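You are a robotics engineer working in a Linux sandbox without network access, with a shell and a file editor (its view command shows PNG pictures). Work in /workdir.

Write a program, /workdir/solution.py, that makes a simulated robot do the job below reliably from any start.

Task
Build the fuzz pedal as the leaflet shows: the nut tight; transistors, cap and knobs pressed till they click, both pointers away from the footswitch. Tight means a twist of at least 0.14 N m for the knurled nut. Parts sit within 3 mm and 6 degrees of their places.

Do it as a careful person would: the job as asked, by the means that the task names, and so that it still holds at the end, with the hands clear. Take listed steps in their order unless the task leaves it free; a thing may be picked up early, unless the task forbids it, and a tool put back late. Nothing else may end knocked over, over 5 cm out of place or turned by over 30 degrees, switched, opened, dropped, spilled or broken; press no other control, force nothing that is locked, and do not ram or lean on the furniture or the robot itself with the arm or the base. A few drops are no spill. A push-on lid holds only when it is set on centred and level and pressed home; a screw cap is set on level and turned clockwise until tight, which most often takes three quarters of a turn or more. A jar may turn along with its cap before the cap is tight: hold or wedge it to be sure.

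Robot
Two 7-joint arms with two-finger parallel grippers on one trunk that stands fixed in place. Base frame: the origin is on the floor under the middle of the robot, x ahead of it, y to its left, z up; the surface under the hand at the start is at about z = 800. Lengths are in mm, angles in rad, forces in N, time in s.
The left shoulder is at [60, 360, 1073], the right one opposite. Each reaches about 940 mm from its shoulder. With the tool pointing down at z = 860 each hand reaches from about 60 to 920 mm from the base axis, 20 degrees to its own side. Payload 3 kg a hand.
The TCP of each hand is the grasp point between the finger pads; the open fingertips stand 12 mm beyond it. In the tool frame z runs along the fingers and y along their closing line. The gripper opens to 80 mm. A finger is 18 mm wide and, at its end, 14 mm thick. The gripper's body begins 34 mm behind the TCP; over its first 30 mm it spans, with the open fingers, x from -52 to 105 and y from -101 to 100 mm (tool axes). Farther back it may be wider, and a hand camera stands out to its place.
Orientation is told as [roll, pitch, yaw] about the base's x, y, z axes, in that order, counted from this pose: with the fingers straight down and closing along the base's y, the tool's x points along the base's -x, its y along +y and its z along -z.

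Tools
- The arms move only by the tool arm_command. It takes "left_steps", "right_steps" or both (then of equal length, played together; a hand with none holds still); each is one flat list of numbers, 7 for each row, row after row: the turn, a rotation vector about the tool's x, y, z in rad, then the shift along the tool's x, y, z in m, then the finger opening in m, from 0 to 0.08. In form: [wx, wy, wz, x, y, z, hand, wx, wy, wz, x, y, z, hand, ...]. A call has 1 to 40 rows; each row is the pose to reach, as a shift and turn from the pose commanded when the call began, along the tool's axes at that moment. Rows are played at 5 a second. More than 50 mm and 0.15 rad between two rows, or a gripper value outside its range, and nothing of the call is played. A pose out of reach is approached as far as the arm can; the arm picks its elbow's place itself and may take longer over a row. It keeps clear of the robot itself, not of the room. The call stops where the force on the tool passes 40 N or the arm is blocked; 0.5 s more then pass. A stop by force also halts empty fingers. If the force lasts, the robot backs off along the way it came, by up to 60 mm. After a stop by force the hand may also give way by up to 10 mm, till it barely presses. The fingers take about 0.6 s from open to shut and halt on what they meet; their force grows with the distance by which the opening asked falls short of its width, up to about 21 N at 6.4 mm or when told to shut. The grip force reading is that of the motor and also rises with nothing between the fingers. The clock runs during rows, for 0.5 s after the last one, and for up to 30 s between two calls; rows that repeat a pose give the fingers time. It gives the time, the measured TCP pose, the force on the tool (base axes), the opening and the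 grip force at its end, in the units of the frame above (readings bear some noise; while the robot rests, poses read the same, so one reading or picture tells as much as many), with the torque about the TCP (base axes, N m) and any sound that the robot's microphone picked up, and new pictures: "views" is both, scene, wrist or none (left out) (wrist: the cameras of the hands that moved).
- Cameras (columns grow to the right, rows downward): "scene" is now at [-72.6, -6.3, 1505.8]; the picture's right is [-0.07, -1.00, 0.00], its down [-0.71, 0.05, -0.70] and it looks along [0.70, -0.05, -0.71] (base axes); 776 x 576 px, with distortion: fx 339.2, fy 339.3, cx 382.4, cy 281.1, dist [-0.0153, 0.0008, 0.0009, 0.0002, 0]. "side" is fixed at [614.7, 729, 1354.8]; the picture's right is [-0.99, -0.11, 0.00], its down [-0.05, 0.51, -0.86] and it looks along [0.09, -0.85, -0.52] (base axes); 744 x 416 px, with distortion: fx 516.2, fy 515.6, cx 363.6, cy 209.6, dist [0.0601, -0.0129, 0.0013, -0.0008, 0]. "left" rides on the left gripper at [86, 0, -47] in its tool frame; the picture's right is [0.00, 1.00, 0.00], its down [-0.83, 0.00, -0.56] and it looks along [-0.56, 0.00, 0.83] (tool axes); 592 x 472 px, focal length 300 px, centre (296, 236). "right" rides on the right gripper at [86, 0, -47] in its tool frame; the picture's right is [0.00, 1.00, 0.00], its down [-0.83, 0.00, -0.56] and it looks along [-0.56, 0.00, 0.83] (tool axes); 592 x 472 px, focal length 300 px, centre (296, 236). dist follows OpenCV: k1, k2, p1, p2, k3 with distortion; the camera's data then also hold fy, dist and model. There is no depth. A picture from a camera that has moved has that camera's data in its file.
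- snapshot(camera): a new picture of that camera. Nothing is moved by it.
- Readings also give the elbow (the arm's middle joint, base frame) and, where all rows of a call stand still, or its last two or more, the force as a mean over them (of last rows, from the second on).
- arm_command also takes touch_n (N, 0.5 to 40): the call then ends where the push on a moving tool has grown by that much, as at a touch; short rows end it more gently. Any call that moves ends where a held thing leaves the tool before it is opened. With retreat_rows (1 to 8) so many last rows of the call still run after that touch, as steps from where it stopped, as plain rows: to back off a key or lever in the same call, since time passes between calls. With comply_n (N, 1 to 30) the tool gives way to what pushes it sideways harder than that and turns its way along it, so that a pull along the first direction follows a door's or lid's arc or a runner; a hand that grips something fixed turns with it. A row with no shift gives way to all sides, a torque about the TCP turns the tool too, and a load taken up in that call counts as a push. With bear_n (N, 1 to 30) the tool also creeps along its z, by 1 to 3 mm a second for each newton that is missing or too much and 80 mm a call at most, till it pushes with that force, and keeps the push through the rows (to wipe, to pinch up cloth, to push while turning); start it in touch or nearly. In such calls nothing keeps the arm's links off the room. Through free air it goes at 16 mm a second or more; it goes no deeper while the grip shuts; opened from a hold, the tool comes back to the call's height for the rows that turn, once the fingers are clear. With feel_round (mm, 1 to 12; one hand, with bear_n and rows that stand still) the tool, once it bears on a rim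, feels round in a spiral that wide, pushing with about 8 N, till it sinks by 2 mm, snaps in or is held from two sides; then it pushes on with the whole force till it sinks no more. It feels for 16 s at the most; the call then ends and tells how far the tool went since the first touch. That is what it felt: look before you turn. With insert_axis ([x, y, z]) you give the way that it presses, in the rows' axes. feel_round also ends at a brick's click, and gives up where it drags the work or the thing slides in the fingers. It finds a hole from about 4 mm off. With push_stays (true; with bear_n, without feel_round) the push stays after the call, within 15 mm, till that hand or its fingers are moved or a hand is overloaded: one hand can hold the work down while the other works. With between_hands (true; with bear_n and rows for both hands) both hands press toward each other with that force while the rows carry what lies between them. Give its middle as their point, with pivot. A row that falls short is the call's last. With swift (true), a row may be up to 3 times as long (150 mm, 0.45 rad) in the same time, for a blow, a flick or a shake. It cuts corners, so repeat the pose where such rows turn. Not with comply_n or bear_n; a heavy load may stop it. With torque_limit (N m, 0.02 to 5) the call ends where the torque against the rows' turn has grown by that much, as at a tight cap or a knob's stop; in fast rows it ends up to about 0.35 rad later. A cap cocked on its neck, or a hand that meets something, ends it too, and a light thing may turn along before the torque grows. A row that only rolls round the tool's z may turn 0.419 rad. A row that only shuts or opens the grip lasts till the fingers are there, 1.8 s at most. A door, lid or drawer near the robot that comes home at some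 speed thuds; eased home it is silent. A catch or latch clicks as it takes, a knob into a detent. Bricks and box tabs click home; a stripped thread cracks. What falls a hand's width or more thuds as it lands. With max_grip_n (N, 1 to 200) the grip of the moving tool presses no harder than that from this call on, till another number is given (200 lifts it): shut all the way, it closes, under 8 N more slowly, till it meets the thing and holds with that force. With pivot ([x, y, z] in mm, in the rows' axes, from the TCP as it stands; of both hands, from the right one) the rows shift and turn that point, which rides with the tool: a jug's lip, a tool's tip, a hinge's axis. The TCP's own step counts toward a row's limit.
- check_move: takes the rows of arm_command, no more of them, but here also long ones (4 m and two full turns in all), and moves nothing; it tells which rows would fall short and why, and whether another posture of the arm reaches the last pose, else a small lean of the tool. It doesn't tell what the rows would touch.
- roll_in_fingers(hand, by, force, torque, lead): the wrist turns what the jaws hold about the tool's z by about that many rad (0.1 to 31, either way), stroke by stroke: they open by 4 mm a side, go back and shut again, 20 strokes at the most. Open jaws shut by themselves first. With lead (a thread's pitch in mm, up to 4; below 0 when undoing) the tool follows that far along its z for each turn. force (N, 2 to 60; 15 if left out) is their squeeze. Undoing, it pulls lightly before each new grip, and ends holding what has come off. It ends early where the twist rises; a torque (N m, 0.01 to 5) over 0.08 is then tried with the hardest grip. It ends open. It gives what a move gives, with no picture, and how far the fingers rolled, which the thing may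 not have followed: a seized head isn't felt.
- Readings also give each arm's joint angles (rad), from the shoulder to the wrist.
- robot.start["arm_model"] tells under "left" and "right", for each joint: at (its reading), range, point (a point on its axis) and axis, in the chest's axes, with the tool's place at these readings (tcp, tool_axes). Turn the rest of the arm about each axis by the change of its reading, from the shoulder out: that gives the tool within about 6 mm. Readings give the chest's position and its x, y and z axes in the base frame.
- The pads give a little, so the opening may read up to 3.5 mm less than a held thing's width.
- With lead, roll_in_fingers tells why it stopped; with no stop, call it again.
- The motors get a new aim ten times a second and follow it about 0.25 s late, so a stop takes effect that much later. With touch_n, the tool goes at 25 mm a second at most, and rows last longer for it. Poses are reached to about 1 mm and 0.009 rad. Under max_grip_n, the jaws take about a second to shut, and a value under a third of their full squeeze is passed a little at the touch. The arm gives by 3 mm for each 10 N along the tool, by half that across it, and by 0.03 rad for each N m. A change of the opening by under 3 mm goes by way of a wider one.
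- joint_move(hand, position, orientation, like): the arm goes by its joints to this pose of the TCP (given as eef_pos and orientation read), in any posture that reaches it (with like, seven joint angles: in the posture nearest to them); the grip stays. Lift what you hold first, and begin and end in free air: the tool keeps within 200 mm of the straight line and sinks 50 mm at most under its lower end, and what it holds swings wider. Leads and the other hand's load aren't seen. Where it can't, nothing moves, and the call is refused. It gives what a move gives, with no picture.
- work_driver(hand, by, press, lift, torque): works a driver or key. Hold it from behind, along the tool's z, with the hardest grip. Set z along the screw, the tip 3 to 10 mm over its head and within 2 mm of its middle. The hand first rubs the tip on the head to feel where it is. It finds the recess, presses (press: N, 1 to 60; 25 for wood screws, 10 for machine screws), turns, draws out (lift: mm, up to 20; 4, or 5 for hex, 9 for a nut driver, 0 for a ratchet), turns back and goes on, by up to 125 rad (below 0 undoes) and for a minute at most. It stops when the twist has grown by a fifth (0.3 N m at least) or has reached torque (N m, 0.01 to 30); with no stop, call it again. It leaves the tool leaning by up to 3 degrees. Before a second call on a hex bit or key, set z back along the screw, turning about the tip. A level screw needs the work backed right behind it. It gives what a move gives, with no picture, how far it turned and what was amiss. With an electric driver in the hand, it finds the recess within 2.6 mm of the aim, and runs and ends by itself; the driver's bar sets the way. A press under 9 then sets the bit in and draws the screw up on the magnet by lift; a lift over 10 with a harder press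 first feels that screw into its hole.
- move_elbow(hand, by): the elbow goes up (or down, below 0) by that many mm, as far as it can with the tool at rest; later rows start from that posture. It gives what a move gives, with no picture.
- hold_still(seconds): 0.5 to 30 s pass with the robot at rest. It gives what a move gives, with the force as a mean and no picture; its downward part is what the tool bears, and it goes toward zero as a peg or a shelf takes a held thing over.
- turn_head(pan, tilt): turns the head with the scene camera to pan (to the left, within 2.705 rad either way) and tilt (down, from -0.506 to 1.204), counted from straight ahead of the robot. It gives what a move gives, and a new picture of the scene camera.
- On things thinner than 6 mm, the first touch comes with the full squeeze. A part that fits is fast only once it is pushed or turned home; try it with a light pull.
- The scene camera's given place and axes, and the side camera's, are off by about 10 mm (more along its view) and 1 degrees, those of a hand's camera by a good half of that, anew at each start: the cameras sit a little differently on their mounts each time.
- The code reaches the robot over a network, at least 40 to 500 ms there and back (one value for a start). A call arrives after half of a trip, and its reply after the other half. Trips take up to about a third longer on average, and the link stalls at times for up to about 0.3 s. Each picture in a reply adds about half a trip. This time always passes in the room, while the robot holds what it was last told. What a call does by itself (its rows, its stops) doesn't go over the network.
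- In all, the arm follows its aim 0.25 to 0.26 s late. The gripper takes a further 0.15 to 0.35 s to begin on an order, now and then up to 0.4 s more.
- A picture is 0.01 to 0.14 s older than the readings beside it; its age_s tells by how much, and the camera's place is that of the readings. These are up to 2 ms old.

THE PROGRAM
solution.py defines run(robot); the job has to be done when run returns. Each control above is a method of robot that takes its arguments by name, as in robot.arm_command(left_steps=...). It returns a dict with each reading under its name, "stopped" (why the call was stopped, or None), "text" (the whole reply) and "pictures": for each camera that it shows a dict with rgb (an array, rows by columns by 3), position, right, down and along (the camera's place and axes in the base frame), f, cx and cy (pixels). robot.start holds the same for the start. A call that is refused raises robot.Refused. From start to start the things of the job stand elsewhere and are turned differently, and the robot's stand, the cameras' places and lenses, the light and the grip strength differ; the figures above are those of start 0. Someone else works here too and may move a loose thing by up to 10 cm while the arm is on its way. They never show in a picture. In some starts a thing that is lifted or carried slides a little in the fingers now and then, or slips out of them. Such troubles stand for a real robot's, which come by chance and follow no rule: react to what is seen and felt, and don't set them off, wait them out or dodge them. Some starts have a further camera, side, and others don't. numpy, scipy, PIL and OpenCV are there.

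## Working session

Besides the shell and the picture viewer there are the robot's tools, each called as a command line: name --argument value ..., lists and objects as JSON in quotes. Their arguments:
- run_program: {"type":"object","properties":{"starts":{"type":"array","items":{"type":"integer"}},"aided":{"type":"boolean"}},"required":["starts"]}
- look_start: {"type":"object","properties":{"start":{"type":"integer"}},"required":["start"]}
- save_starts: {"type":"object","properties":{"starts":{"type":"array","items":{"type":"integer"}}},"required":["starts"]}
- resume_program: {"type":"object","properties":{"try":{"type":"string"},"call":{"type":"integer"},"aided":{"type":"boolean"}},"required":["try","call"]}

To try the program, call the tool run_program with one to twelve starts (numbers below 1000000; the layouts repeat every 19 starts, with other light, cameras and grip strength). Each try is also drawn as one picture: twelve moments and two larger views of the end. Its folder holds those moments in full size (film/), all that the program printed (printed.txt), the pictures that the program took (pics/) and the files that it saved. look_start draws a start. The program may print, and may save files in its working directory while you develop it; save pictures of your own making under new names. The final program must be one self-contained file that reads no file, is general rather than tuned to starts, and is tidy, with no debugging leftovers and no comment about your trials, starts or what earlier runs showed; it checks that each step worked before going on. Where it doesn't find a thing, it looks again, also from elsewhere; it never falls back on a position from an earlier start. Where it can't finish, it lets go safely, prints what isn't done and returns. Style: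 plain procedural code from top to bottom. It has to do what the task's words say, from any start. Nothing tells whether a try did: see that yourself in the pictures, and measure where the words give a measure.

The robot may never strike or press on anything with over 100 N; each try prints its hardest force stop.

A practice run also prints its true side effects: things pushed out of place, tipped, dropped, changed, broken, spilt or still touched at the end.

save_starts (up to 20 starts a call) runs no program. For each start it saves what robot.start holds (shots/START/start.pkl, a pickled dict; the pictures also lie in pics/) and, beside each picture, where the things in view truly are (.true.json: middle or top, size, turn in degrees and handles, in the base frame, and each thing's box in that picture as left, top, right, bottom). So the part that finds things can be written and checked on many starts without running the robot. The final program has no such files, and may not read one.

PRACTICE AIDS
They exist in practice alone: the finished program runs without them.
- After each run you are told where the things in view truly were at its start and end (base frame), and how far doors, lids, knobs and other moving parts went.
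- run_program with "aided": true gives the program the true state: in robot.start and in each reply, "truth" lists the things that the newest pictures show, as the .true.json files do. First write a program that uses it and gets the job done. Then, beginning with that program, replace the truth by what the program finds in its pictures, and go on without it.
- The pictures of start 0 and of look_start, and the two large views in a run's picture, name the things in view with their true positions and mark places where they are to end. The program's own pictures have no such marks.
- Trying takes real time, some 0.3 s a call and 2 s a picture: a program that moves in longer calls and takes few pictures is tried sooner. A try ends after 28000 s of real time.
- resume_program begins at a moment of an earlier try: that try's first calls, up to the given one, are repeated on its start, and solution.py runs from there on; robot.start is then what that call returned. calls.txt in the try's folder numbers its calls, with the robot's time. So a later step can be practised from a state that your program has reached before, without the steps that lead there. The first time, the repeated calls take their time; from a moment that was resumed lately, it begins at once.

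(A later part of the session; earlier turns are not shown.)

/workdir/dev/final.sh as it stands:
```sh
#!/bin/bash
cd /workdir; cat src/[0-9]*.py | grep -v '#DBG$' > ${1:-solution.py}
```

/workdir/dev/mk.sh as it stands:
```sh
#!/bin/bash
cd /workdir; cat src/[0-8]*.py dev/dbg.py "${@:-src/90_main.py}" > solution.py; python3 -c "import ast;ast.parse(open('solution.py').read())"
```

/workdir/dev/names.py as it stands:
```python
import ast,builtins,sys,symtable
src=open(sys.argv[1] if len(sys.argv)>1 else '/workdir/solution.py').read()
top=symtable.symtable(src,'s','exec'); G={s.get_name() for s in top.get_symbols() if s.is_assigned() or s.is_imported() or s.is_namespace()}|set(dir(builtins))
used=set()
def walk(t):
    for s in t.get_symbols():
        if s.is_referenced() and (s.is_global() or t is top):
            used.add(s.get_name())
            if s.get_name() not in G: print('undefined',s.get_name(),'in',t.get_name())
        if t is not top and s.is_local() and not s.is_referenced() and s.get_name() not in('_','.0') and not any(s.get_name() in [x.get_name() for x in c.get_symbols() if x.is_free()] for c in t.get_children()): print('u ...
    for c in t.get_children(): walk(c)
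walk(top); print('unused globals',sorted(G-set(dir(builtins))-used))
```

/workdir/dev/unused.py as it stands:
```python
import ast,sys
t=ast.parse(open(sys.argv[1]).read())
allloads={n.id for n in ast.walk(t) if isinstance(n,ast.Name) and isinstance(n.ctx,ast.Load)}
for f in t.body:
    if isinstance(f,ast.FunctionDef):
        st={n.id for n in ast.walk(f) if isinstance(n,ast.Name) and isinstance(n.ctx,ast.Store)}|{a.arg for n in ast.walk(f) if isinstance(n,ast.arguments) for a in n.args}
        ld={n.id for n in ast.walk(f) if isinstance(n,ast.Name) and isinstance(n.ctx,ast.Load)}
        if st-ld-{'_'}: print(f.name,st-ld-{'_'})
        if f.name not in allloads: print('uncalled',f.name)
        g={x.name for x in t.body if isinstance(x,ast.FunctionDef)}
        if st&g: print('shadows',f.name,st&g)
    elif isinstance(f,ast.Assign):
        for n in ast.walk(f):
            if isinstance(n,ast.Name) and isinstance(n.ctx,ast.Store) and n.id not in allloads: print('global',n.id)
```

```bash
cd /workdir && cat src/80_handle.py
```

```text
# ---------------------------------------------------------------- handling the parts

HANDY = np.array([560.0, 0.0, MAT_Z])
RUN_IN = np.array([7, 2.5, 0])
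NUDGES = [np.vstack([np.zeros((2, 3)), apply(spin(turn), ring_points(radius, 0, 4))])
          for radius, turn in ((0.7, 0), (1.2, 0.8), (1.0, 0))]
SLIDES = ((0, 0), (3.5, 0), (7, 0), (1.5, 0.17), (1.5, -0.17))


def squeeze(robot, hand, span):
    """Shuts the fingers gently, then fully. Tells whether they hold something of this width."""
    set_opening(robot, hand, 0, max_grip_n=6)
    follow(robot, hand, [tool_pose(hand)] * 4, max_grip_n=200)
    log('  grip', hand, span, width(hand), state['reading'][hand + '_grip_force'])  #DBG
    return max(span - 3.5, 1.5) < width(hand) < span + 2


def release(robot, hand, clearance=RELEASE):
    """Opens the fingers and draws them up and away."""
    state['held'].pop(hand, None)
    set_opening(robot, hand, width(hand) + 1.5 + clearance)
    move(robot, hand, backed(tool_pose(hand), 35), 9)
    update_heights()


def pick(robot, name, plan):
    """Takes the part up, unless it has been moved meanwhile. Tells whether the hand holds it."""
    hand, pose = plan['hand'], state['parts'][name]
    goal = pose @ plan['closing']
    if not travel(robot, hand, backed(goal, 32), plan['opening']):
        return False
    views = [photo(robot, hand)]
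    seen = refine(name, pose, views, WIDE, SLIDING)
    marks, moved = agreement(name, seen, views), np.linalg.norm(middle_of(name, seen) - middle_of(name))
    log('  over', name, np.round(marks, 2), round(moved, 2))  #DBG
    dump('over', name=name, views=views, pose=seen)  #DBG
    if marks[0] < 0.3 or moved > 2:
        return False
    way = unit(goal[:3, 3] - backed(goal, 1)[:3, 3])
    approach(robot, hand, goal, (20, 9, 4, 0), 1.5, 4, way)
    log('  down', why(), round(miss(hand, goal), 2))  #DBG
    opening, resting = plan['opening'], plan['use'] == 'rest'
    if miss(hand, goal) > 2.8:
        opening = plan['span'] + 4
        move(robot, hand, backed(tool_pose(hand), 3))
        set_opening(robot, hand, opening)
        approach(robot, hand, goal, (miss(hand, goal), 0), 1, 4, way)
        log('  down', why(), round(miss(hand, goal), 2))  #DBG
    if miss(hand, goal) > 2.8 + 3 * resting or not (squeeze(robot, hand, plan['span']) or (resting and width(hand) > 2)):
        state['misses'].append(goal)
        release(robot, hand, opening - width(hand) - 1.5)
        return False
    offset = inverse(tool_pose(hand)) @ goal
    state['held'][hand] = name, pose_of(offset[:3, 3] * [1, 0, 1], turn_of(offset) * [0, 1, 0]) @ inverse(plan['grasp'])
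    bed = (modelled_heights([name]) > TABLE_Z) * (apply(pose, shape_of(name)['corners'])[:, 2].min() - 2)
    state['clutter'] = np.maximum(state['clutter'], bed * (bed > MAT_Z + 2))
    update_heights()
    move(robot, hand, backed(tool_pose(hand), 40), 7)
    return hand in state['held']


def set_down(robot, hand):
    """Puts what the hand holds on a roomy place on the mat, not too far away."""
    name, load = state['held'][hand]
    model = shape_of(name)
    room = cv2.distanceTransform(np.uint8(np.abs(state['heights'][0] - MAT_Z) < 2), cv2.DIST_L2, 5)

    def landings(x):
        spots = apply(state['parts']['mat'], np.c_[x[:, :2], 0 * x[:, 0]])
        leaning = spin(x[:, 2]) @ pitch(x[:, 3]) @ DOWN
        corners = apply(leaning @ load, model['corners'])
        bottom = corners[..., 2].min(1)
        lowest = np.minimum(bottom, apply(leaning, finger_points(0))[..., 2].min(1) - 1.2)
        tools = pose_of(spots - np.c_[corners[..., :2].mean(1), lowest]) @ leaning
        costs = landing_costs(name, tools @ load) + 0.3 * x[:, 3] ** 2 + 0.3 * (bottom - lowest)
        costs += 0.005 * np.linalg.norm(spots - HANDY, axis=1) + 0.08 * np.maximum(model['size'].max() / 2 + 45 - room[cells(spots)], 0)
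        return tools, costs + pose_costs(hand, tools, width(hand), width(hand) + 18)
    x, _ = minimise(lambda x: landings(x)[1], ((-80, 80), (-235, 235), (-3.5, 3.5), (-0.5, 0.85)))
    goal = landings(x)[0][0]
    log('  set down', name, x[0].round(2), round(_, 1), round(np.degrees(tilt_of(goal @ load))))  #DBG
    if travel(robot, hand, raised(goal, 30)):
        approach(robot, hand, goal, (18, 10, -0.3), 0.8, 2.5)
    release(robot, hand, 16)


def plan_shove(name):
    """The best stroke of the shut fingers that pushes a part to a roomier and nearer place: cost, first pose, shift and hand."""
    update_heights(without=name)
    centre, corners = middle_of(name), apply(state['parts'][name], shape_of(name)['corners'])
    floor, top, radius = corners[:, 2].min(), corners[:, 2].max(), shape_of(name)['size'].max() / 2
    room = cv2.distanceTransform(np.uint8(state['heights'][0] < floor + 3), cv2.DIST_L2, 5)
    tip = box_points((-9, 9), (-14.5, 14.5), (-4.5, TIP), 2.5)

    def strokes(hand, x):
        ways, tools = spin(x[:, 0]), pose_of(turn=np.c_[x[:, 1:3], 0 * x[:, 0]]) @ spin(x[:, 3]) @ DOWN
        ahead, aside, up = np.moveaxis(apply(inverse(ways) @ tools, tip), -1, 0)
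        lift = floor + 1.5 - up.min(1)
        heights = up + lift[:, None]
        weights = np.exp(ahead / 2) / (1 + np.exp(np.minimum(heights - centre[2], 30)))
        middle = np.average(aside, 1, weights)
        breadth = np.sqrt(np.average((aside - middle[:, None]) ** 2, 1, weights))
        behind = apply(inverse(ways), corners - centre)[..., 0].min(1) - 4 - np.where(heights < top + 2, ahead, -99).max(1)
        firsts = pose_of(centre * [1, 1, 0]) @ ways @ pose_of(np.c_[behind, -middle, lift]) @ inverse(ways) @ tools
        shifts = x[:, 4:] * ways[:, :3, 0]
        farther = np.linalg.norm(centre + shifts - HANDY, axis=1) - np.linalg.norm(centre - HANDY)
        costs = limit(farther) + 0.1 * farther - 0.4 * breadth
        for share in (0, 0.5, 1):
            costs += pose_costs(hand, pose_of(share * shifts) @ firsts, 0, 0)
            costs += 0.15 * share * np.maximum(radius + 20 - room[cells(centre + share * shifts)], 0)
        return costs + 6, firsts, shifts
    plans = []
    for hand in HANDS:
        x, _ = minimise(lambda x: strokes(hand, x)[0], ((-3.5, 3.5), (-0.7, 0.7), (-0.9, 0.6), (-3.5, 3.5), (22, 55)), 16)
        plans.append((*(figure[0] for figure in strokes(hand, x)), hand))
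    update_heights()
    return min(plans, key=lambda plan: plan[0])


def shove(robot, name):
    """Pushes a small part that is hard to grasp where it lies. Tells whether the fingers got behind it."""
    if shape_of(name)['size'].max() > 60:
        return False
    cost, first, shift, hand = plan_shove(name)
    log(' SHOVE', name, hand, round(cost, 1), first[:3, 3].round(), first[:3, 2].round(2), shift.round())  #DBG
    if cost >= IMPOSSIBLE or not travel(robot, hand, raised(first, 32), 0):
        return False
    approach(robot, hand, first, (20, 9, 4, 0), 1.5, 3)
    short = tool_pose(hand)[2, 3] - first[2, 3]
    behind = short < 0.5 * shape_of(name)['size'].min()
    log('  behind', round(short, 1))  #DBG
    if behind:
        first = raised(first, (short + 1.5) * (short > 1.5))
        move(robot, hand, first)
        move(robot, hand, pose_of(shift) @ first, 2.5, touch_n=4)
        log('  shoved', why(), tool_pose(hand)[:3, 3].round())  #DBG
        state['parts'][name] = pose_of((tool_pose(hand) - first)[:3, 3] * [0.9, 0.9, 0]) @ state['parts'][name]
    move(robot, hand, raised(tool_pose(hand), 35), 9)
    return behind


def hand_over(robot, giver):
    """Passes a transistor that is held by its peg to the other hand. Returns the hand that holds it by its can, or None."""
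    (name, load), taker = state['held'][giver], other_hand(giver)
    can = grips_of(name)[0]

    def taking_costs(x):
        grasps, _, _, costs = grasps_of(can, x)
        seats = seating_poses(name, inverse(grasps), x[:, 7])
        return costs + holding_costs(name, 'seat', inverse(grasps)) + pose_costs(taker, seats, can['span'], can['span'] + RELEASE)
    x, cost = minimise(taking_costs, ((0, 0), (-0.5, 0), (-2, 2), (0, 8), (14, 14), (0, 0), (0, 0), (-3.5, 3.5)), 24)
    grasp = grasps_of(can, x)[0][0]
    grasp = spin(heading(load[2, :3]) - heading(grasp[:3, 0])) @ grasp
    up, side = -unit(load[2, :3] + grasp[:3, 2]), SIDE[giver] * unit(grasp[:3, 2] - load[2, :3])
    upright = pose_of(turn=Rotation.from_matrix([np.cross(side, up), side, up]).as_rotvec())

    def meeting_costs(x):
        meetings = pose_of(x[:, :3], x[:, 3:]) @ upright
        return (pose_costs(giver, meetings @ inverse(load), 4, 12) + pose_costs(taker, meetings @ grasp, 9, 24)
                + pose_costs(taker, meetings @ grasp @ pose_of((0, 0, -150)), 24, 24) + np.sum(x[:, 3:] ** 2, 1)
                + 0.01 * np.abs(x[:, 0] - middle_of('mat')[0]))
    x, meeting_cost = minimise(meeting_costs, ((520, 780), (-30, 30), (980, 1020), (-0.4, 0.4), (-0.4, 0.4), (-0.9, 0.9)))
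    meeting = pose_of(x[0, :3], x[0, 3:]) @ upright
    log('  meeting', x[0].round(2), round(cost, 1), round(meeting_cost, 1))  #DBG
    if cost + meeting_cost > IMPOSSIBLE or not travel(robot, giver, meeting @ inverse(load)):
        return None
    views = [photo(robot, giver)]
    if travel(robot, taker, meeting @ grasp @ pose_of((0, 0, -150)), 24):
        for shift in ((0, 22, -50), (0, -22, -50), (0, 0, -32)):
            move(robot, taker, meeting @ grasp @ pose_of(shift), 20)
            views.append(photo(robot, taker))
    pose = refine(name, tool_pose(giver) @ load, views, (6, *WIDE), (9, 9, 9, 0.5, 0.5, 0.5))
    marks = agreement(name, pose, views)
    log('  offered', (inverse(tool_pose(giver) @ load) @ pose)[:3, 2:].T.round(2).tolist(), np.round(marks, 2))  #DBG
    dump('offer', name=name, views=views, pose=pose)  #DBG
    taken = False
    if giver in state['held'] and len(views) > 1 and marks[0] > 0.35:
        approach(robot, taker, pose @ grasp, (24, 14, 8, 4, 2, 0), 1, 4, (pose @ grasp)[:3, 2])
        log('  taking', why(), round(miss(taker, pose @ grasp), 2))  #DBG
        taken = miss(taker, pose @ grasp) < 2.2 and squeeze(robot, taker, can['span'])
    if taken:
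        state['held'].pop(giver, None)
        state['held'][taker] = name, inverse(tool_pose(taker)) @ pose
    leaver = giver if taken else taker
    set_opening(robot, leaver, 24)
    move(robot, leaver, tool_pose(leaver) @ pose_of((0, 0, -150)), 12)
    travel(robot, leaver, PARKED[leaver])
    return taker if taker in state['held'] else None


def measure_load(robot, hand):
    """Corrects the pose of the held part from a picture, as it may have slid. Tells whether the picture shows it."""
    views = [photo(robot, hand)]
    if hand not in state['held']:
        return False
    (name, load), tool = state['held'][hand], tool_pose(hand)
    spreads = (0.4, 0.2, 1.2, 0.04 if name == 'cover' else 0.01, 0.04, 0.01)
    fits = [refine(name, tool @ pose_of((0, 0, slide)) @ pitch(turn) @ load, views, (8, 5, 3, 2, 1.2, 0.7), spreads, tool)
            for slide, turn in SLIDES]
    shares = np.array([agreement(name, pose, views)[0] for pose in fits])
    pose = fits[np.argmax(shares - 0.08 * np.any(SLIDES, 1))]
    if 'knob' in name:
        turned = turn_of(inverse(pose) @ true_to_pointer(pose, views))[2]
        pose = pose @ spin(turned * (0.35 if abs(turned) < 0.09 else 1))
    log('  in hand', ((middle_of(name, pose) - middle_of(name, tool @ load)) @ tool[:3, :3]).round(2), np.degrees(turn_of(pose @ inverse(tool @ load)) @ tool[:3, :3]).round(1), np.round(shares, 2), width(hand), middle_of(name, pose).round(1), truth(name))  #DBG
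    dump('held', name=name, views=views, pose=pose)  #DBG
    state['held'][hand] = name, inverse(tool) @ pose
    state['parts'][name] = pose
    return shares.max() > 0.35


def feel_for_seat(robot, hand, goal, nudges):
    """Lowers the held part till it touches. Where that is on a rim, lifts it a little and tries beside.

    Returns how far above the goal it ends; nothing once it has clicked."""
    (name, load), clicks = state['held'][hand], state['clicks']
    step, force, near = (0.35, 2, 1.2) if name in TRANSISTORS else (0.8, 4, 2.5)
    approach(robot, hand, goal, [*(SEATS[name][3] + RUN_IN), -1.5], step, force, point=load[:3, 3])
    log('  lowered', why(), ((tool_pose(hand) @ load)[:3, 3] - (goal @ load)[:3, 3]).round(2), truth(name))  #DBG
    for nudge in nudges:
        gap = tool_pose(hand)[2, 3] - goal[2, 3]
        if gap < near or hand not in state['held'] or state['clicks'] > clicks:
            break
        move(robot, hand, pose_of(nudge) @ raised(goal, gap + 2))
        move(robot, hand, raised(tool_pose(hand), -gap - 3.5), step, touch_n=force)
        log('  peck', why(), ((tool_pose(hand) @ load)[:3, 3] - (goal @ load)[:3, 3]).round(2), truth(name))  #DBG
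    return (tool_pose(hand)[2, 3] - goal[2, 3]) * (state['clicks'] == clicks)


def insert(robot, hand):
    """Sets the held part on its seat, presses it in if it is a cap or a knob, and lets go. Tells whether it went on."""
    name, load = state['held'][hand]
    entry, clicks = SEATS[name][3], state['clicks']
    (turn,), _ = minimise(lambda x: pose_costs(hand, seating_poses(name, load, x[:, 0]), width(hand) + 1, width(hand) + 1 + RELEASE),
                          ((-3.5, 3.5),), 3)
    if _ > 3: log('  seating', name, turn.round(2), round(_, 1))  #DBG
    if not travel(robot, hand, raised(seating_poses(name, load, turn)[0], entry + 14)):
        return False
    for nudges in NUDGES:
        if not measure_load(robot, hand):
            return False
        goal = seating_poses(name, state['held'][hand][1], turn)[0]
        gap = feel_for_seat(robot, hand, goal, nudges)
        if hand not in state['held']:
            return False
        if gap < (2.5 if name in PRESSED_ON + ('nut',) else 3.5):
            break
        move(robot, hand, raised(goal, entry + 14), 4)
    else:
        return False
    if name in PRESSED_ON and state['clicks'] == clicks:
        move(robot, hand, raised(tool_pose(hand), -7), 0.6, touch_n=10)
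        log('  pressed', why(), (tool_pose(hand)[:3, 3] - goal[:3, 3]).round(2))  #DBG
    if name in PRESSED_ON and state['clicks'] > clicks:
        state['fastened'].append(name)
    release(robot, hand)
    return name in state['parts']


def press_down(robot, names, force):
    """Presses with the fingertips on one part, or on two side by side."""
    tops = np.array([apply(state['parts'][name], [shape_of(name)['size'] * UP])[0] for name in names])
    opening = max(np.linalg.norm(tops[0, :2] - tops[-1, :2]) - 14.5, 0)
    above = pose_of(np.r_[tops.mean(0)[:2], tops[:, 2].max() + 4]) @ spin(heading(state['parts']['base'][:3, 0]))

    def poses(x):
        return above @ pitch(x[:, 0]) @ spin(np.pi * np.round(x[:, 1])) @ DOWN @ pose_of((0, 0, -TIP))
    plans = {hand: minimise(lambda x: pose_costs(hand, poses(x), opening, opening) + 9 * x[:, 0] ** 2, ((-0.35, 0.35), (0, 1)), 3)
             for hand in HANDS}
    hand = min(HANDS, key=lambda hand: plans[hand][1])
    goal = poses(plans[hand][0])[0]
    log('  press', names, hand, plans[hand])  #DBG
    if plans[hand][1] < IMPOSSIBLE and travel(robot, hand, raised(goal, 30), opening):
        approach(robot, hand, goal, (12, 5, 0, -9 - 0.45 * force), 0.6, force)
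        log('  pressed', why(), (tool_pose(hand)[:3, 3] - goal[:3, 3]).round(2), state['reading'][hand + '_ft_force'])  #DBG
        move(robot, hand, raised(tool_pose(hand), 45), 7)


def roll(robot, hand, angle, step, **options):
    """Turns the tool clockwise about its own axis. Tells whether the twist stopped it."""
    count = int(np.ceil(abs(angle) / step))
    stopped = follow(robot, hand, list(tool_pose(hand) @ spin(np.arange(1, count + 1) * angle / count)), **options)
    if options: log('   roll', round(angle, 2), options.get('torque_limit'), stopped, tool_pose(hand)[:3, 3].round(1), joints(hand)[6], state['reading'][hand + '_torque'], state['reading'][hand + '_ft_force'], width(hand))  #DBG
    return 'torque' in (stopped or '')


def turn_nut(robot, torque):
    """Runs the nut down stroke by stroke, bearing on it so that the pedal stays put. Tells whether it took this twist.

    The last stroke is slow, and goes on a little beyond the twist for a margin."""
    upright = pose_of(seat_of('nut')[:3, 3] + (15.5 - SEATS['nut'][2]) * UP) @ DOWN
    hand = min(HANDS, key=lambda hand: np.linalg.norm(upright[:3, 3] - shoulder(hand)))
    start = upright @ spin(SIDE[hand] * (solve_joints(hand, upright[None])[0][0, 6] - MIDDLE_ROLL) - 2.1)
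    if not travel(robot, hand, raised(start, 35), 32):
        return False
    snug = tight = False
    for stroke in range(16):
        if approach(robot, hand, start, (12, 4, 0) if stroke == 0 else (0, 0), 2, 4) or not squeeze(robot, hand, 21.5):
            break
        if snug:
            tight = roll(robot, hand, 0.64, 0.04, bear_n=4, torque_limit=torque)
            if tight:
                roll(robot, hand, 0.2, 0.04, bear_n=4)
            break
        begun = joints(hand)[6]
        snug = roll(robot, hand, 4.2, 0.2, bear_n=4, torque_limit=0.08)
        follow(robot, hand, [tool_pose(hand)] * 3, 32)
        for _ in range(3):
            if abs(joints(hand)[6] - begun) > 0.2:
                roll(robot, hand, SIDE[hand] * (joints(hand)[6] - begun), 0.3)
    release(robot, hand)
    return tight
```

```bash
cd /workdir && cat src/90_main.py
```

```text
# ---------------------------------------------------------------- the job

def move_aside(robot, name):
    """Brings a loose part to a roomy place on the mat."""
    for _ in range(5):
        if not locate(robot, name):
            return
        plan = plan_with_room(name, ['rest'])
        log(' ASIDE', name, plan['cost'])  #DBG
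        if plan['cost'] > AWKWARD and shove(robot, name):
            continue
        if plan['cost'] >= IMPOSSIBLE:
            return
        if pick(robot, name, plan):
            set_down(robot, plan['hand'])
            return


def fetch_early(robot):
    """Moves the parts that would be hard to reach behind the pedal by the time they are needed."""
    loose, later = dict(state['parts']), {}
    for name in SEATS:
        if name in loose and name != 'board':
            later[name] = plan_grasp(name)['cost']
        state['parts'][name] = raised(seat_of(name), -SEATS[name][2])
    state['parts'] = loose
    update_heights()
    log(' later', np.round(list(later.values()), 1))  #DBG
    for name, cost in later.items():
        if name in state['parts'] and (cost >= IMPOSSIBLE or (cost > 4 and cost > plan_grasp(name)['cost'] + 1.5)):
            move_aside(robot, name)


def plan_with_room(name, uses=('seat', 'pass', 'rest')):
    """Plans a grasp. If there is none, plans again without the low things seen round the part, which may be false."""
    plan = plan_grasp(name, uses)
    if plan['cost'] >= IMPOSSIBLE:
        near = cv2.dilate(modelled_heights([name]), disc(30)) > TABLE_Z
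        state['clutter'][near & (state['clutter'] < MAT_Z + 12)] = 0
        plan = plan_grasp(name, uses)
        log(' NO PLAN', name, plan['cost'])  #DBG
    return plan


def make_room(robot, name):
    """For a part that can't be grasped: moves its nearest loose neighbour away, or else has the part sought anew."""
    gaps = {other: np.linalg.norm(apply(pose, shape_of(other)['edges'][:, 0]) - middle_of(name), axis=1).min()
            for other, pose in state['parts'].items() if other not in state['fitted'] + ['mat', name]}
    if min(gaps.values(), default=np.inf) < 90:
        move_aside(robot, min(gaps, key=gaps.get))
    else:
        doubt(name)


def fit_part(robot, name, attempt):
    """One attempt to bring a part onto its seat, or at least to a place from which that can be done."""
    if not locate(robot, name):
        return
    if attempt > 0:
        inspect(robot, *[name] * bool(sits(name)))
    if next_step() != (fit_part, name):
        return
    plan = plan_with_room(name)
    log(' plan', name, 'hand' in plan and (plan['hand'], plan['use'], round(plan['cost'], 1), plan['span'], round(plan['opening']), round(np.degrees(lean_of(state['parts'][name] @ plan['closing'])))))  #DBG
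    if plan['cost'] > AWKWARD and shove(robot, name):
        return
    if plan['cost'] >= IMPOSSIBLE:
        make_room(robot, name)
    if plan['cost'] >= IMPOSSIBLE or not pick(robot, name, plan):
        return
    hand = hand_over(robot, plan['hand']) if plan['use'] == 'pass' else plan['hand']
    if hand is not None and plan['use'] != 'rest' and insert(robot, hand):
        inspect(robot, name)
    for hand in list(state['held']):
        set_down(robot, hand)


def look_again(robot, name, attempt):
    """A part that has clicked home can't be taken off again. If it still looks wrong, that is only noted."""
    state['parts'][name] = seat_of(name)
    inspect(robot, name)
    if name not in state['fitted']:
        state['fitted'].append(name)
        state['askew'].add(name)


def press_home(robot, name, attempt):
    """Presses a cap or knob till it clicks; the transistors both at once, since the board would tip under one."""
    names, clicks = TRANSISTORS if name in TRANSISTORS else (name,), state['clicks']
    loose = sum(not is_home(each) for each in names)
    press_down(robot, names, min(20 + 6 * attempt, 32))
    inspect(robot, *names)
    if state['clicks'] >= clicks + max(loose, 1) or (name in TRANSISTORS and all(map(is_home, names))):
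        state['fastened'] += names


def tighten_nut(robot, name, attempt):
    tight = turn_nut(robot, max(0.185 - 0.008 * attempt, 0.16))
    inspect(robot, name)
    if tight and is_home(name):
        state['fastened'].append(name)


FASTENINGS = {'transistor 2': press_home, 'nut': tighten_nut, 'cap': press_home, 'cream knob': press_home, 'blue knob': press_home}
ATTEMPTS = {fit_part: 10, look_again: 10, press_home: 4, tighten_nut: 6}


def next_step():
    """The first step of the leaflet that isn't done: an action and the part's name."""
    for name in SEATS:
        if name not in state['fitted']:
            return look_again if name in state['fastened'] else fit_part, name
        if name in FASTENINGS and name not in state['fastened']:
            return FASTENINGS[name], name
    return None


def build(robot):
    """Does the leaflet's steps in their order. Returns what went wrong, or None."""
    high = overview(robot)
    calibrate(sum(high, []))
    find_mat(sum(high, []))
    if 'mat' not in state['parts']:
        return 'the work mat was not found'
    note_clutter(high)
    survey(robot, high)
    if not any(locate(robot, 'base') for _ in range(3)):
        return 'the base was not found'
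    state['parts']['base'][2, 3] = MAT_Z
    fetch_early(robot)
    attempts = {}
    while next_step():
        action, name = step = next_step()
        attempts[step] = attempts.get(step, -1) + 1
        if attempts[step] == ATTEMPTS[action]:
            return f"the {name} could not be {'fitted' if action is fit_part else 'fastened'}"
        log('STEP', action.__name__, name, attempts[step])  #DBG
        action(robot, name, attempts[step])
    return None


def run(robot):
    start_state(robot)
    try:
        trouble = build(robot)
    except robot.Refused as refusal:
        trouble = f'a move was refused ({refusal})'
    for hand in list(state['held']):
        set_down(robot, hand)
    for hand in HANDS:
        travel(robot, hand, PARKED[hand])
    undone = [name for name in SEATS if name not in state['fitted'] or name in FASTENINGS and name not in state['fastened']]
    print('The pedal is built.' if trouble is None else f"Stopped, as {trouble}. Not done: {', '.join(undone)}.")
    if state['askew']:
        print(f"These have clicked home but look askew: {', '.join(state['askew'])}.")
    log('END', trouble, state['askew'])  #DBG
```

```bash
cd /workdir && cat src/10_arm.py src/20_space.py
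```

```text
"""Builds the fuzz pedal of the leaflet. Lengths are in mm, poses are 4 x 4 matrices in the base frame."""
import itertools

import cv2
import numpy as np
from scipy import ndimage
from scipy.optimize import least_squares
from scipy.spatial import ConvexHull
from scipy.spatial.transform import Rotation

HANDS = ('left', 'right')
SIDE = {'left': 1.0, 'right': -1.0}
UP = np.array([0.0, 0.0, 1.0])
TABLE_Z = 800.0
MAT_Z = 812.0

state = {}


# ---------------------------------------------------------------- geometry

def unit(v):
    return v / np.maximum(np.linalg.norm(v, axis=-1, keepdims=True), 1e-9)


def pose_of(position=(0, 0, 0), turn=(0, 0, 0)):
    """Pose from a position and a rotation vector; either may be a list of them."""
    position, turn = np.broadcast_arrays(np.asarray(position, float), np.asarray(turn, float))
    pose = np.tile(np.eye(4), position.shape[:-1] + (1, 1))
    pose[..., :3, :3] = Rotation.from_rotvec(turn.reshape(-1, 3).copy()).as_matrix().reshape(position.shape + (3,))
    pose[..., :3, 3] = position
    return pose


def spin(angle):
    return pose_of(turn=np.multiply.outer(angle, UP))


def pitch(angle):
    return pose_of(turn=np.multiply.outer(angle, [0.0, 1.0, 0.0]))


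def raised(pose, height):
    return pose_of(np.multiply.outer(height, UP)) @ pose


def inverse(pose):
    return np.linalg.inv(pose)


def apply(pose, points):
    return np.asarray(points, float) @ np.swapaxes(pose[..., :3, :3], -1, -2) + pose[..., None, :3, 3]


def turn_of(pose):
    return Rotation.from_matrix(pose[..., :3, :3]).as_rotvec()


def heading(vector):
    return np.arctan2(vector[..., 1], vector[..., 0])


def angle_between(a, b):
    return np.arccos(np.clip(np.sum(unit(a) * unit(b), -1), -1, 1))


def twist(a, b, axis):
    """The angle from a to b about an axis that is square to both."""
    return np.arctan2(np.sum(np.cross(a, b) * axis, -1), np.sum(a * b, -1))


def wrapped(angle):
    return (angle + np.pi) % (2 * np.pi) - np.pi


def box_points(xs, ys, zs, step):
    """Points on the faces of a box."""
    axes = [np.linspace(a, b, int(np.ceil(abs(b - a) / step)) + 1) for a, b in (xs, ys, zs)]
    points = np.stack(np.meshgrid(*axes), -1).reshape(-1, 3)
    return points[((points == points.min(0)) | (points == points.max(0))).any(1)]


def ring_points(radius, z, count):
    angles = np.arange(count) * 2 * np.pi / count
    return np.c_[radius * np.cos(angles), radius * np.sin(angles), np.full(count, z)]


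# ---------------------------------------------------------------- the arms

DOWN = pitch(np.pi)
CAMERA_TILT = 0.5973
CAMERA_MOUNT = pose_of((86, 0, -47)) @ pitch(-CAMERA_TILT) @ spin(np.pi / 2)
UPPER_ARM, LOWER_ARM, WRIST_OFFSET, HAND_LENGTH = 326.6, 392.8, 88.0, 207.0
ELBOW_OFFSETS = (0.2554, 0.2116)
MIDDLE_ROLL = -0.785
TIP = 12.5
FELL_SHORT = 'fell short'


def take_reading(reply):
    """Keeps the readings, counts the clicks, and follows what the hands hold."""
    state['reading'].update(reply)
    state['clicks'] += sum(text.count('snap') for text in reply['text'].split('\n') if text.startswith('heard:'))
    for line in reply['text'].split('\n'): line.startswith('heard:') and log('  ', line)  #DBG
    for hand, (name, load) in list(state['held'].items()):
        state['parts'][name] = tool_pose(hand) @ load
        if width(hand) < 1.2 or 'left the tool' in (reply.get('stopped') or ''):
            log('  DROP', name, middle_of(name).round(), round(width(hand), 1))  #DBG
            del state['held'][hand]
            lose(name)
    return reply


def lose(name):
    state['last seen'][name] = middle_of(name)
    del state['parts'][name]


def tool_pose(hand):
    reading = state['reading']
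    turn = Rotation.from_euler('xyz', reading[hand + '_orientation']).as_rotvec()
    return pose_of(reading[hand + '_eef_pos'], turn) @ DOWN


def joints(hand):
    return np.array(state['reading'][hand + '_joint angles'], float)


def width(hand):
    return state['reading'][hand + '_gripper_width']


def other_hand(hand):
    return HANDS[hand == 'left']


def forward(hand, angles):
    """Tool poses, joint axes and joint points for rows of joint angles."""
    arm = state['arms'][hand]
    moved = np.tile(state['chest'], (len(angles), 1, 1))
    axes, points = [], []
    for i in range(7):
        axis, point = unit(np.array(arm['axis'][i])), np.array(arm['point'][i])
        axes.append(moved[:, :3, :3] @ axis)
        points.append(apply(moved, [point])[:, 0])
        turned = pose_of(point, np.outer(angles[:, i] - arm['at'][i], axis))
        moved = moved @ turned @ pose_of(-point)
    tool = pose_of(arm['tcp'], Rotation.from_matrix(np.transpose(arm['tool_axes'])).as_rotvec())
    return moved @ tool, np.stack(axes, 1), np.stack(points, 1)


def shoulder(hand):
    return apply(state['chest'], state['arms'][hand]['point'])[1]


def solve_joints(hand, poses):
    """Joint angles for tool poses with the elbow up, and by how much each is out of reach (mm, or rad / 100)."""
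    along = poses[:, :3, 2]
    forearm = flange = poses[:, :3, 3] - HAND_LENGTH * along - shoulder(hand)
    for _ in range(12):
        pivot = unit(np.cross(forearm, along))
        wrist = flange - WRIST_OFFSET * np.cross(along, pivot)
        reach = np.linalg.norm(wrist, axis=1)
        bend = np.arccos(np.clip((reach ** 2 - UPPER_ARM ** 2 - LOWER_ARM ** 2) / (2 * UPPER_ARM * LOWER_ARM), -1, 1))
        lean = angle_between(wrist, UP) - np.arctan2(LOWER_ARM * np.sin(bend), UPPER_ARM + LOWER_ARM * np.cos(bend))
        level = unit(wrist * [1, 1, 0])
        slope = (lean + bend + ELBOW_OFFSETS[1])[:, None]
        forearm = level * np.sin(slope) + UP * np.cos(slope)
    swing, turn, last = SIDE[hand] * np.array([-heading(wrist), twist(np.cross(UP, level), pivot, -forearm),
                                               twist(np.cross(along, pivot), -poses[:, :3, 0], -along)])
    angles = np.c_[swing, lean - ELBOW_OFFSETS[0], 0 * lean, bend + sum(ELBOW_OFFSETS), turn,
                   angle_between(forearm, along), MIDDLE_ROLL + wrapped(last - MIDDLE_ROLL)]
    low, high = np.transpose(state['arms'][hand]['range'])
    beyond = np.c_[low + 0.15 - angles, angles + 0.15 - high, 0.25 + 0.2 * np.abs(turn) - angles[:, 5]].max(1)
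    return angles, np.maximum(100 * beyond, reach + 1.5 - UPPER_ARM - LOWER_ARM)


def line(start, goal, step=45.0, turn_step=0.13):
    """Poses along the straight line from start (left out) to goal."""
    shift, turn = goal[:3, 3] - start[:3, 3], turn_of(goal @ inverse(start))
    count = int(max(1, np.ceil(np.linalg.norm(shift) / step), np.ceil(np.linalg.norm(turn) / turn_step)))
    share = np.arange(1, count + 1)[:, None] / count
    return list(pose_of(start[:3, 3] + share * shift, share * turn) @ pose_of(turn=turn_of(start)))


def follow(robot, hand, poses, opening=None, **options):
    """Plays the poses as rows. Returns why the arm stopped early, or None."""
    if opening is not None:
        state['opening'][hand] = float(np.clip(opening, 0, 80))
    origin = tool_pose(hand)
    for first in range(0, len(poses), 40):
        batch = np.array(poses[first:first + 40])
        steps = inverse(origin) @ batch
        rows = np.c_[turn_of(steps), steps[:, :3, 3] / 1000, np.full(len(steps), state['opening'][hand] / 1000)]
        reply = take_reading(robot.arm_command(**{hand + '_steps': rows.ravel().tolist()}, **options))
        if 'limit' in (reply['stopped'] or '') or 'block' in (reply['stopped'] or ''): log('  HARD', hand, reply['stopped'][8:150], tool_pose(hand)[:3, 3].round(), reply[hand + '_ft_force'], width(hand))  #DBG
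        origin = batch[-1]
        if reply['stopped'] or miss(hand, origin) > 25:
            return reply['stopped'] or FELL_SHORT
    return None


def move(robot, hand, goal, step=45.0, opening=None, **options):
    return follow(robot, hand, line(tool_pose(hand), goal, step), opening, **options)


def sweep(robot, hand, path, opening=None, step=45.0):
    """Follows a path of close poses in as few rows as will do, and dwells for one row at its end."""
    rows = [tool_pose(hand)]
    for pose, after in zip(path[:-1], path[1:]):
        if len(line(rows[-1], after, step)) > 1:
            rows += line(rows[-1], pose, step)
    return follow(robot, hand, rows[1:] + line(rows[-1], path[-1], step) + [path[-1]], opening)


def set_opening(robot, hand, opening, **options):
    follow(robot, hand, [tool_pose(hand)], opening, **options)


def miss(hand, goal):
    """How far the tool is from a pose, with a turn counted at 50 mm from the TCP."""
    offset = inverse(goal) @ tool_pose(hand)
    return np.linalg.norm(offset[:3, 3]) + 50 * np.linalg.norm(turn_of(offset))


def approach(robot, hand, goal, gaps, step, force, way=-UP, point=(0, 0, 0)):
    """Comes up to a pose along one way, halting at these gaps to average out the arm's play at one point of the tool.

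    The last stretch is gone in short steps. Returns why it stopped early, or None."""
    stopped = move(robot, hand, pose_of(-gaps[0] * way) @ goal, 4, touch_n=max(force, 4))
    for count, gap in enumerate(gaps[1:], 2):
        error = apply(goal, [point])[0] - apply(tool_pose(hand), [point])[0]
        shift = (error @ way - gap) * way + (error - (error @ way) * way) / count
        options = {'step': step, 'touch_n': force} if count == len(gaps) else {'step': 4, 'touch_n': max(force, 4)}
        stopped = stopped or move(robot, hand, pose_of(shift) @ tool_pose(hand), **options)
    return stopped


def start_state(robot):
    start = robot.start
    chest = pose_of(start['chest position'], Rotation.from_matrix(np.transpose(start['chest axes'])).as_rotvec())
    state.clear()
    state.update(arms=start['arm_model'], chest=chest, reading={}, clicks=0, random=np.random.default_rng(0),
                 parts={}, held={}, fitted=['base'], fastened=[], askew=set(), doubts=[], misses=[],
                 clutter=np.zeros(MAP_SIZE, np.float32), tint={hand: MAT_TINT for hand in HANDS},
                 opening={hand: 80.0 for hand in HANDS}, correction={hand: np.eye(4) for hand in HANDS})
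    state['last seen'] = {}
    take_reading(start)


# ---------------------------------------------------------------- free space

MAP_CORNER = np.array([250.0, -750.0])
MAP_SIZE = (900, 1500)
HIGH_Z = 1080.0
TALL_Z = 875.0
CARRYING_Z = 885.0
PARKED = {hand: pose_of((340, 440 * SIDE[hand], 1150)) @ DOWN for hand in HANDS}
FINGER_POINTS = np.vstack([box_points((-9, 9), (1, 14.5), (-4.5, TIP), 4.5)] + [
    box_points((-10.5, 10.5), (7, outer), (z, z), 5.5) for outer, z in ((17, -8), (20, -14), (23, -21), (26, -28))])
BODY_POINTS = np.vstack([
    box_points((-18, 18), (-104, 104), (-34, -34), 9), box_points((-19, 19), (-104, 104), (-60, -47), 13),
    box_points((-23, 23), (-104, 104), (-110, -75), 23), box_points((-52, -27), (-18, 18), (-81, -44), 9),
    box_points((75, 110), (-14, 14), (-82, -48), 10), box_points((30, 75), (-14, 14), (-100, -80), 15),
    box_points((-25, 25), (45, 95), (-160, -115), 25)] + [ring_points(48, z, 16) for z in (-110, -140, -170, -200)])
SWAYS = pose_of(turn=[(0, 0, 0), (0.3, 0, 0), (-0.3, 0, 0), (0, 0, 0.7), (0, 0, -0.7)])
FOREARM = ((0, 0), (0, 70), (0.15, 65), (0.3, 50), (0.45, 25), (0.6, 0), (0.8, 0))
BALL_POINTS = np.vstack([ring_points(1, 0, 16), ring_points(0.8, -0.6, 12), ring_points(0.4, -0.92, 6)])


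def disc(radius):
    return cv2.getStructuringElement(cv2.MORPH_ELLIPSE, (2 * radius + 1, 2 * radius + 1))


def cells(points):
    return tuple(np.clip((points[..., k] - (MAP_CORNER[k] - 0.5)).astype(np.int32), 0, MAP_SIZE[k] - 1) for k in (0, 1))


def set_heights(heights):
    """Keeps three maps of what stands on the bench: a tight one, one with a margin, and one with more margin round tall things."""
    heights = heights.astype(np.float32)
    wide = cv2.dilate(heights, disc(9)) + 3
    state['heights'] = [cv2.dilate(heights, disc(2)), wide, np.maximum(wide, cv2.dilate(wide * (wide > TALL_Z + 40), disc(11)))]


def room_under(points, maps):
    """The least free height under each set of points, by each of these maps."""
    rows, columns = cells(points)
    index = rows * MAP_SIZE[1] + columns
    return np.array([(points[..., 2] - state['heights'][k].take(index)).min(-1) for k in maps])


def finger_points(opening):
    finger = FINGER_POINTS + np.multiply.outer(opening, [[0, 0.5, 0]])
    return np.concatenate([finger, finger * [1, -1, 1]], -2)


def hand_room(poses, margin=1):
    """Free height under the gripper at any opening; below zero it would touch."""
    return room_under(apply(poses, np.vstack([BODY_POINTS, *finger_points([0, 40, 80])])), [margin])[0]


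def arm_room(hand, angles, margin=1):
    """Free height under the wrist and forearm for rows of joint angles."""
    _, axes, points = forward(hand, angles)
    wrist, elbow = points[:, 5], points[:, 3]
    middles = np.stack([points[:, 6], (wrist + points[:, 6]) / 2]
                       + [wrist + share * (elbow - wrist) + bulge * axes[:, 5] for share, bulge in FOREARM], 1)
    return room_under((middles[:, :, None] + 60 * BALL_POINTS).reshape(len(angles), -1, 3), [margin])[0]


def load_room(hand, poses):
    """Free height under what the hand holds."""
    if hand not in state['held']:
        return np.full(len(poses), np.inf)
    name, load = state['held'][hand]
    return room_under(apply(poses @ load, shape_of(name)['edges'][::4, 0]), [1])[0]


def usable(hand, poses):
    """Whether the arm reaches each pose with ease and with room to spare."""
    angles, beyond = solve_joints(hand, poses)
    return (beyond < -3) & (arm_room(hand, angles, 2) > 0) & (hand_room(poses, 2) > 12)


def raise_elbow(robot, hand):
    """Brings the arm back to the posture with the elbow up, on which all checks of its room rest."""
    postures = np.array([joints(hand), solve_joints(hand, tool_pose(hand)[None])[0][0]])
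    elbow, wanted = forward(hand, postures)[2][:, 3]
    if np.linalg.norm(wanted - elbow) > 60 and wanted[2] > elbow[2] + 5:
        before = tool_pose(hand), joints(hand), state['reading']['time_s']  #DBG
        take_reading(robot.move_elbow(hand=hand, by=float(wanted[2] - elbow[2] + 20)))
        log('   elbow', hand, (wanted - elbow).round(), (wanted - forward(hand, joints(hand)[None])[2][0, 3]).round(), round(miss(hand, before[0]), 1), round(state['reading']['time_s'] - before[2], 1), before[1][:3], joints(hand)[:3])  #DBG


def rise(hand, pose, level):
    """Poses from this one up to the level, drawn toward the shoulder as far as the arm's length requires."""
    poses = raised(pose, np.linspace(0, max(level - pose[2, 3], 0), 24))
    angles, beyond = solve_joints(hand, poses)
    pulls = 1.2 * np.maximum(beyond - max(beyond[0], -3), 0) * (angles[:, 3] < sum(ELBOW_OFFSETS) + 0.25)
    return pose_of(np.outer(pulls, unit((shoulder(hand) - pose[:3, 3]) * [1, 1, 0]))) @ poses


def route(hand, goal):
    """The lowest way to the goal that has room, as three paths: up, across by the joints, and down.

    Where the direct way has no room, the arm swings round before it stretches, or after it has folded."""
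    here = tool_pose(hand)
    lowest = max(min(here[2, 3], goal[2, 3]), CARRYING_Z * (miss(hand, goal) > 70))
    levels = np.arange(lowest, max(lowest, here[2, 3], goal[2, 3], HIGH_Z + 110) + 1, 20.0)
    routes = []
    for level, (swing, stretch) in itertools.product(levels, ((0.5, 0.5), (1, 0), (0, 1))):
        up, down = rise(hand, here, level), rise(hand, goal, level)[::-1]
        (first, last), beyond = solve_joints(hand, np.array([up[-1], down[0]]))
        first[6] = joints(hand)[6] + wrapped(first[6] - joints(hand)[6])
        middle = first + (last - first) * np.r_[swing, [stretch] * 5, 0.5]
        between = np.vstack([np.linspace(a, b, int(np.abs(b - a).sum() / 0.04) + 2) for a, b in ((first, middle), (middle, last))])
        across = forward(hand, between)[0]
        arm = arm_room(hand, np.vstack([solve_joints(hand, up[::4])[0], between, solve_joints(hand, down[3::4])[0]]))
        margin = np.clip(min(arm[0], arm[-1]) - 3, 0, 25)
        lacks = np.r_[15 - hand_room(across), 15 - load_room(hand, across), margin - arm, 30 * (beyond - 12)]
        routes.append((np.linalg.norm(np.maximum(lacks, 0)), up, [*across[1:-1], down[0]], down))
        if routes[-1][0] == 0:
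            break
    if min(way[0] for way in routes) > 0: log('  ROUTE', hand, round(min(way[0] for way in routes)), here[:3, 3].round(), goal[:3, 3].round())  #DBG
    return min(routes, key=lambda way: way[0])[1:]


def travel(robot, hand, goal, opening=None):
    """Goes over everything in the way to the goal. Tells whether the hand got there with all it held."""
    other, holding = other_hand(hand), hand in state['held']
    if goal is not PARKED[hand] and other not in state['held'] and miss(other, PARKED[other]) > 40:
        travel(robot, other, PARKED[other])
    for _ in range(2):
        up, across, down = route(hand, goal)
        stopped = (miss(hand, up[-1]) > 1 and sweep(robot, hand, up)) or sweep(robot, hand, across, opening)
        if not stopped or stopped == FELL_SHORT:
            raise_elbow(robot, hand)
        if not stopped and miss(hand, goal) > 3:
            stopped = sweep(robot, hand, down, step=30)
        if stopped: log('  travel', hand, stopped, round(miss(hand, goal), 1), goal[:3, 3].round(), tool_pose(hand)[:3, 3].round(), joints(hand).round(2), solve_joints(hand, goal[None])[0][0].round(2))  #DBG
        if stopped != FELL_SHORT:
            break
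    if not stopped and miss(hand, goal) > 3:
        move(robot, hand, goal)
    if not stopped and miss(hand, goal) > 3: log('  travel', hand, stopped, round(miss(hand, goal), 1), goal[:3, 3].round(), tool_pose(hand)[:3, 3].round(), joints(hand).round(2), solve_joints(hand, goal[None])[0][0].round(2))  #DBG
    return miss(hand, goal) < 4 and holding == (hand in state['held'])


def viewing_pose(target, distance, yaw, slant):
    """Tool poses whose camera looks at the target along the heading yaw, slant away from straight down."""
    aim = pose_of(target) @ spin(yaw) @ pitch(-np.asarray(slant)) @ DOWN @ spin(np.pi / 2)
    return aim @ pose_of(np.multiply.outer(distance, -UP)) @ inverse(CAMERA_MOUNT)


def photo(robot, hand):
    picture = take_reading(robot.snapshot(camera=hand))['pictures'][hand]
    axes = Rotation.from_matrix(np.c_[picture['right'], picture['down'], picture['along']])
    lens = np.array([[picture['f'], 0, picture['cx'] - 0.5], [0, picture['f'], picture['cy'] - 0.5], [0, 0, 1]])
    fingers = [tool_pose(each) @ spin(turn) @ pose_of((0, width(each) / 2, 0)) for each in HANDS for turn in (0, np.pi)]
    return {'rgb': np.ascontiguousarray(picture['rgb']), 'hand': hand, 'lens': lens, 'opening': width(hand),
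            'given': pose_of(picture['position'], axes.as_rotvec()), 'fingers': fingers}


def stereo_pair(robot, hand, middles, distances):
    """Two pictures taken side by side, from the first of these viewpoints that the arm can use."""
    poses = np.array([middles @ pose_of(np.outer(np.minimum(distances, 240) * share, (0, 1, 0))) for share in (-0.11, 0.11)])
    for first in range(0, len(middles), 60):
        good = usable(hand, poses[:, first:first + 60].reshape(-1, 4, 4)).reshape(2, -1).all(0)
        if good.any():
            chosen = first + np.argmax(good)
            pair = [dict(photo(robot, hand), nearest=0.55 * min(distances[chosen], 245))
                    for pose in poses[:, chosen] if travel(robot, hand, pose, 80)]
            return [pair] if len(pair) == 2 else []
    return []


def overview(robot):
    """Stereo pairs of the bench from above all that may stand on it."""
    set_heights(np.full(MAP_SIZE, HIGH_Z - 12))
    for hand in HANDS:
        here = tool_pose(hand)
        move(robot, hand, raised(here, max(HIGH_Z + 50 - here[2, 3], 1)))
    yaws, slants = np.array(list(itertools.product((0, -0.3, 0.3, -0.6, 0.6, -1, 1), (0, 0.15, 0.3)))).T
    pairs = []
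    for hand in HANDS:
        for y, yaw, slant in ((260, 0.7, 0.55), (40, -1.0, 0.3), (120, -2.6, 0.05)):
            distances = (HIGH_Z + 130 - MAT_Z) / np.cos(slant + slants)
            middles = viewing_pose((700, SIDE[hand] * y, MAT_Z), distances, SIDE[hand] * yaw + yaws, slant + slants)
            pairs += stereo_pair(robot, hand, middles, distances)
    return pairs


def look(robot, target, distance, name=None):
    """Two stereo pairs of a point from different sides, with as little as possible in the line of sight."""
    yaws, slants, distances, sway = np.array(list(itertools.product(
        np.arange(20) * np.pi / 10, (0.15, 0.4, 0.62, 0.85), distance * np.array([1, 1.2, 1.5, 2]), range(len(SWAYS))))).T
    middles = viewing_pose(target, distances, yaws, slants) @ CAMERA_MOUNT @ SWAYS[sway.astype(int)] @ inverse(CAMERA_MOUNT)
    rays = unit((middles @ CAMERA_MOUNT)[:, :3, 3] - target)
    sight = target + ring_points(6, 0, 4)[:, None] + rays[:, None, None] * np.arange(4.0, distance, 4)[:, None]
    update_heights(without=name)
    hidden = (sight[..., 2] < state['heights'][0][cells(sight)]).any(2).mean(1)
    update_heights()
    cost = 2 * hidden + 2 * distances / distance + np.abs(slants - 0.55) + 0.25 * (sway > 0)
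    pairs = []
    for hand in sorted(HANDS, key=lambda hand: -SIDE[hand] * target[1]):
        for _ in range(2 - len(pairs)):
            order = np.argsort(cost + 0.08 * np.linalg.norm(turn_of(middles @ inverse(tool_pose(hand))), axis=1))
            taken = stereo_pair(robot, hand, middles[order], distances[order])
            for first, second in taken:
                used = (first['given'][:3, 3] + second['given'][:3, 3]) / 2 - target
                cost = cost + 2 * np.maximum(0.9 - angle_between(rays, used), 0)
            pairs += taken
    return pairs
```

```bash
cd /workdir && dev/mk.sh && python3 dev/names.py | grep undefined; dev/final.sh /tmp/final.py; python3 dev/names.py /tmp/final.py | grep undefined; python3 dev/unused.py /tmp/final.py; cat dev/dbg.py; cat dev/A
```

```text
search {'score'}
look_again {'attempt'}
uncalled run


import pickle, time, os
KIND={'pedal base':'base','fuzz circuit board':'board','pedal cover':'cover','nine volt battery':'battery','germanium transistor':'transistor','knurled nut':'nut','footswitch cap':'cap','pointer knob':'knob'}
_T0=time.time(); _N=[0]
def log(*a):
    a=[(x[:18]+('TOUCH' if 'force on the tool changed' in x else 'TORQUE' if 'torque grew' in x else x[18:90]) if isinstance(x,str) and x.startswith('stopped') else x) for x in a]
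    with open('log.txt','a') as f, np.printoptions(suppress=True,precision=2,legacy='1.25'): print(int(state['reading']['time_s']),*a,file=f)
def dump(kind,**k):
    _N[0]+=1
    def slim(x):
        if isinstance(x,list): return [slim(y) for y in x]
        if isinstance(x,dict) and 'rgb' in x: return {**{a:b for a,b in x.items() if a not in('rgb','layer','features')},'jpg':cv2.imencode('.jpg',x['rgb'][:,:,::-1],[1,97])[1]}
        return x
    st={a:b for a,b in state.items() if a not in('heights','random','reading','clutter','doubts','solid','support')}
    st['clutter']=np.uint16(state['clutter'][::2,::2]*10); st['reading']={a:b for a,b in state['reading'].items() if a!='pictures'}
    import gzip
    with gzip.open(f"d{_N[0]:03d}_{kind}_{k.get('name','').replace(' ','')}.pkl",'wb',1) as f: pickle.dump({'state':st,**{a:slim(b) for a,b in k.items()}},f)
    log('   dump',_N[0],kind,'real',int(time.time()-_T0))
def truth(name):
    t=state['reading'].get('truth')
    if not t: return ''
    t=[x for x in (t['things'] if isinstance(t,dict) else t) if KIND.get(x['name'],'#') in name]
    if not t: return 'TRUE unseen'
    c=middle_of(name) if name in state['parts'] else np.zeros(3); x=min(t,key=lambda x:np.linalg.norm(c-x['centre']))
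    return f"TRUE {x['centre']} y{x['yaw']} t{x['tilt']}"
def restore(robot,f):
    import gzip
    d=pickle.load(gzip.open(f,'rb')); state.clear(); state.update(d['state']); state['clutter']=np.kron(state['clutter']/10,np.ones((2,2))).astype(np.float32)
    state['doubts']=[]; state['random']=np.random.default_rng(0); take_reading(robot.start); update_heights(); return d
def why(): return state['reading'].get('stopped')
#!/usr/bin/env python3
"""A run... : anomalies only"""
import sys,glob,re,os
W=int(os.environ.get('W',130))
def nums(s): return [float(x) for x in re.findall(r'-?\d+\.?\d*(?:e-?\d+)?',s)]
for r in sys.argv[1:]:
  for d in sorted(glob.glob(f'/workdir/runs/*{r}*')):
    print('==',os.path.basename(d)); out=[]; pecks=0; prev=None
    for l in open(d+'/log.txt'):
        l=re.sub(r' +',' ',l.replace('np.float64','').strip()); w=l.split(); k=w[1] if len(w)>1 else ''
        if k=='peck': pecks+=1; continue
        if pecks>5: out.append(f'{w[0]} ({pecks} pecks)')
        pecks=0
        show=k in('DROP','HARD','ASIDE','ROUTE','behind','SHOVE','shoved','set','NO','travel','END','seating','meeting','offered','taking') or (k=='STEP' and w[-1]!='0') or (k=='inspect' and 'False' in l) or (k=='plan' and 'seat' not in l) or (k=='heard:' and 'snap' not in l)
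        if k=='locate':
            m=nums(re.findall(r'\[[^\]]*\]',l)[1]); off=nums(re.findall(r'\[[^\]]*\]',l)[2]); show=m[0]<.48 or m[1]<.38 or max(map(abs,off))>4
        if k=='over': m=nums(l.split('[')[1]); show=m[0]<.3 or m[-1]>2
        if k=='down': show=float(w[-1])>2.8
        if k=='grip': show=not float(w[3])-3.5<float(w[4])<float(w[3])+2
        if k=='in': b=re.findall(r'\[[^\]]*\]',l); show=max(nums(b[2]))<.4 or max(map(abs,nums(b[0])))>2 or max(map(abs,nums(b[1])))>5
        if k=='survey': show=bool(re.search(r"[\[ ]'[a-z 12]+'[,\]]",re.sub(r'\([^)]*\)','',l))); l=re.sub(r'\([^)]*\),? ?','',l)
        if k=='assembly':
            b=re.findall(r'\[[^\]]*\]',l); show=float(w[2])<.5 or max(map(abs,nums(b[0])))>1.8
        if show: out.append(l[:W])
    print('\n'.join(out))
```

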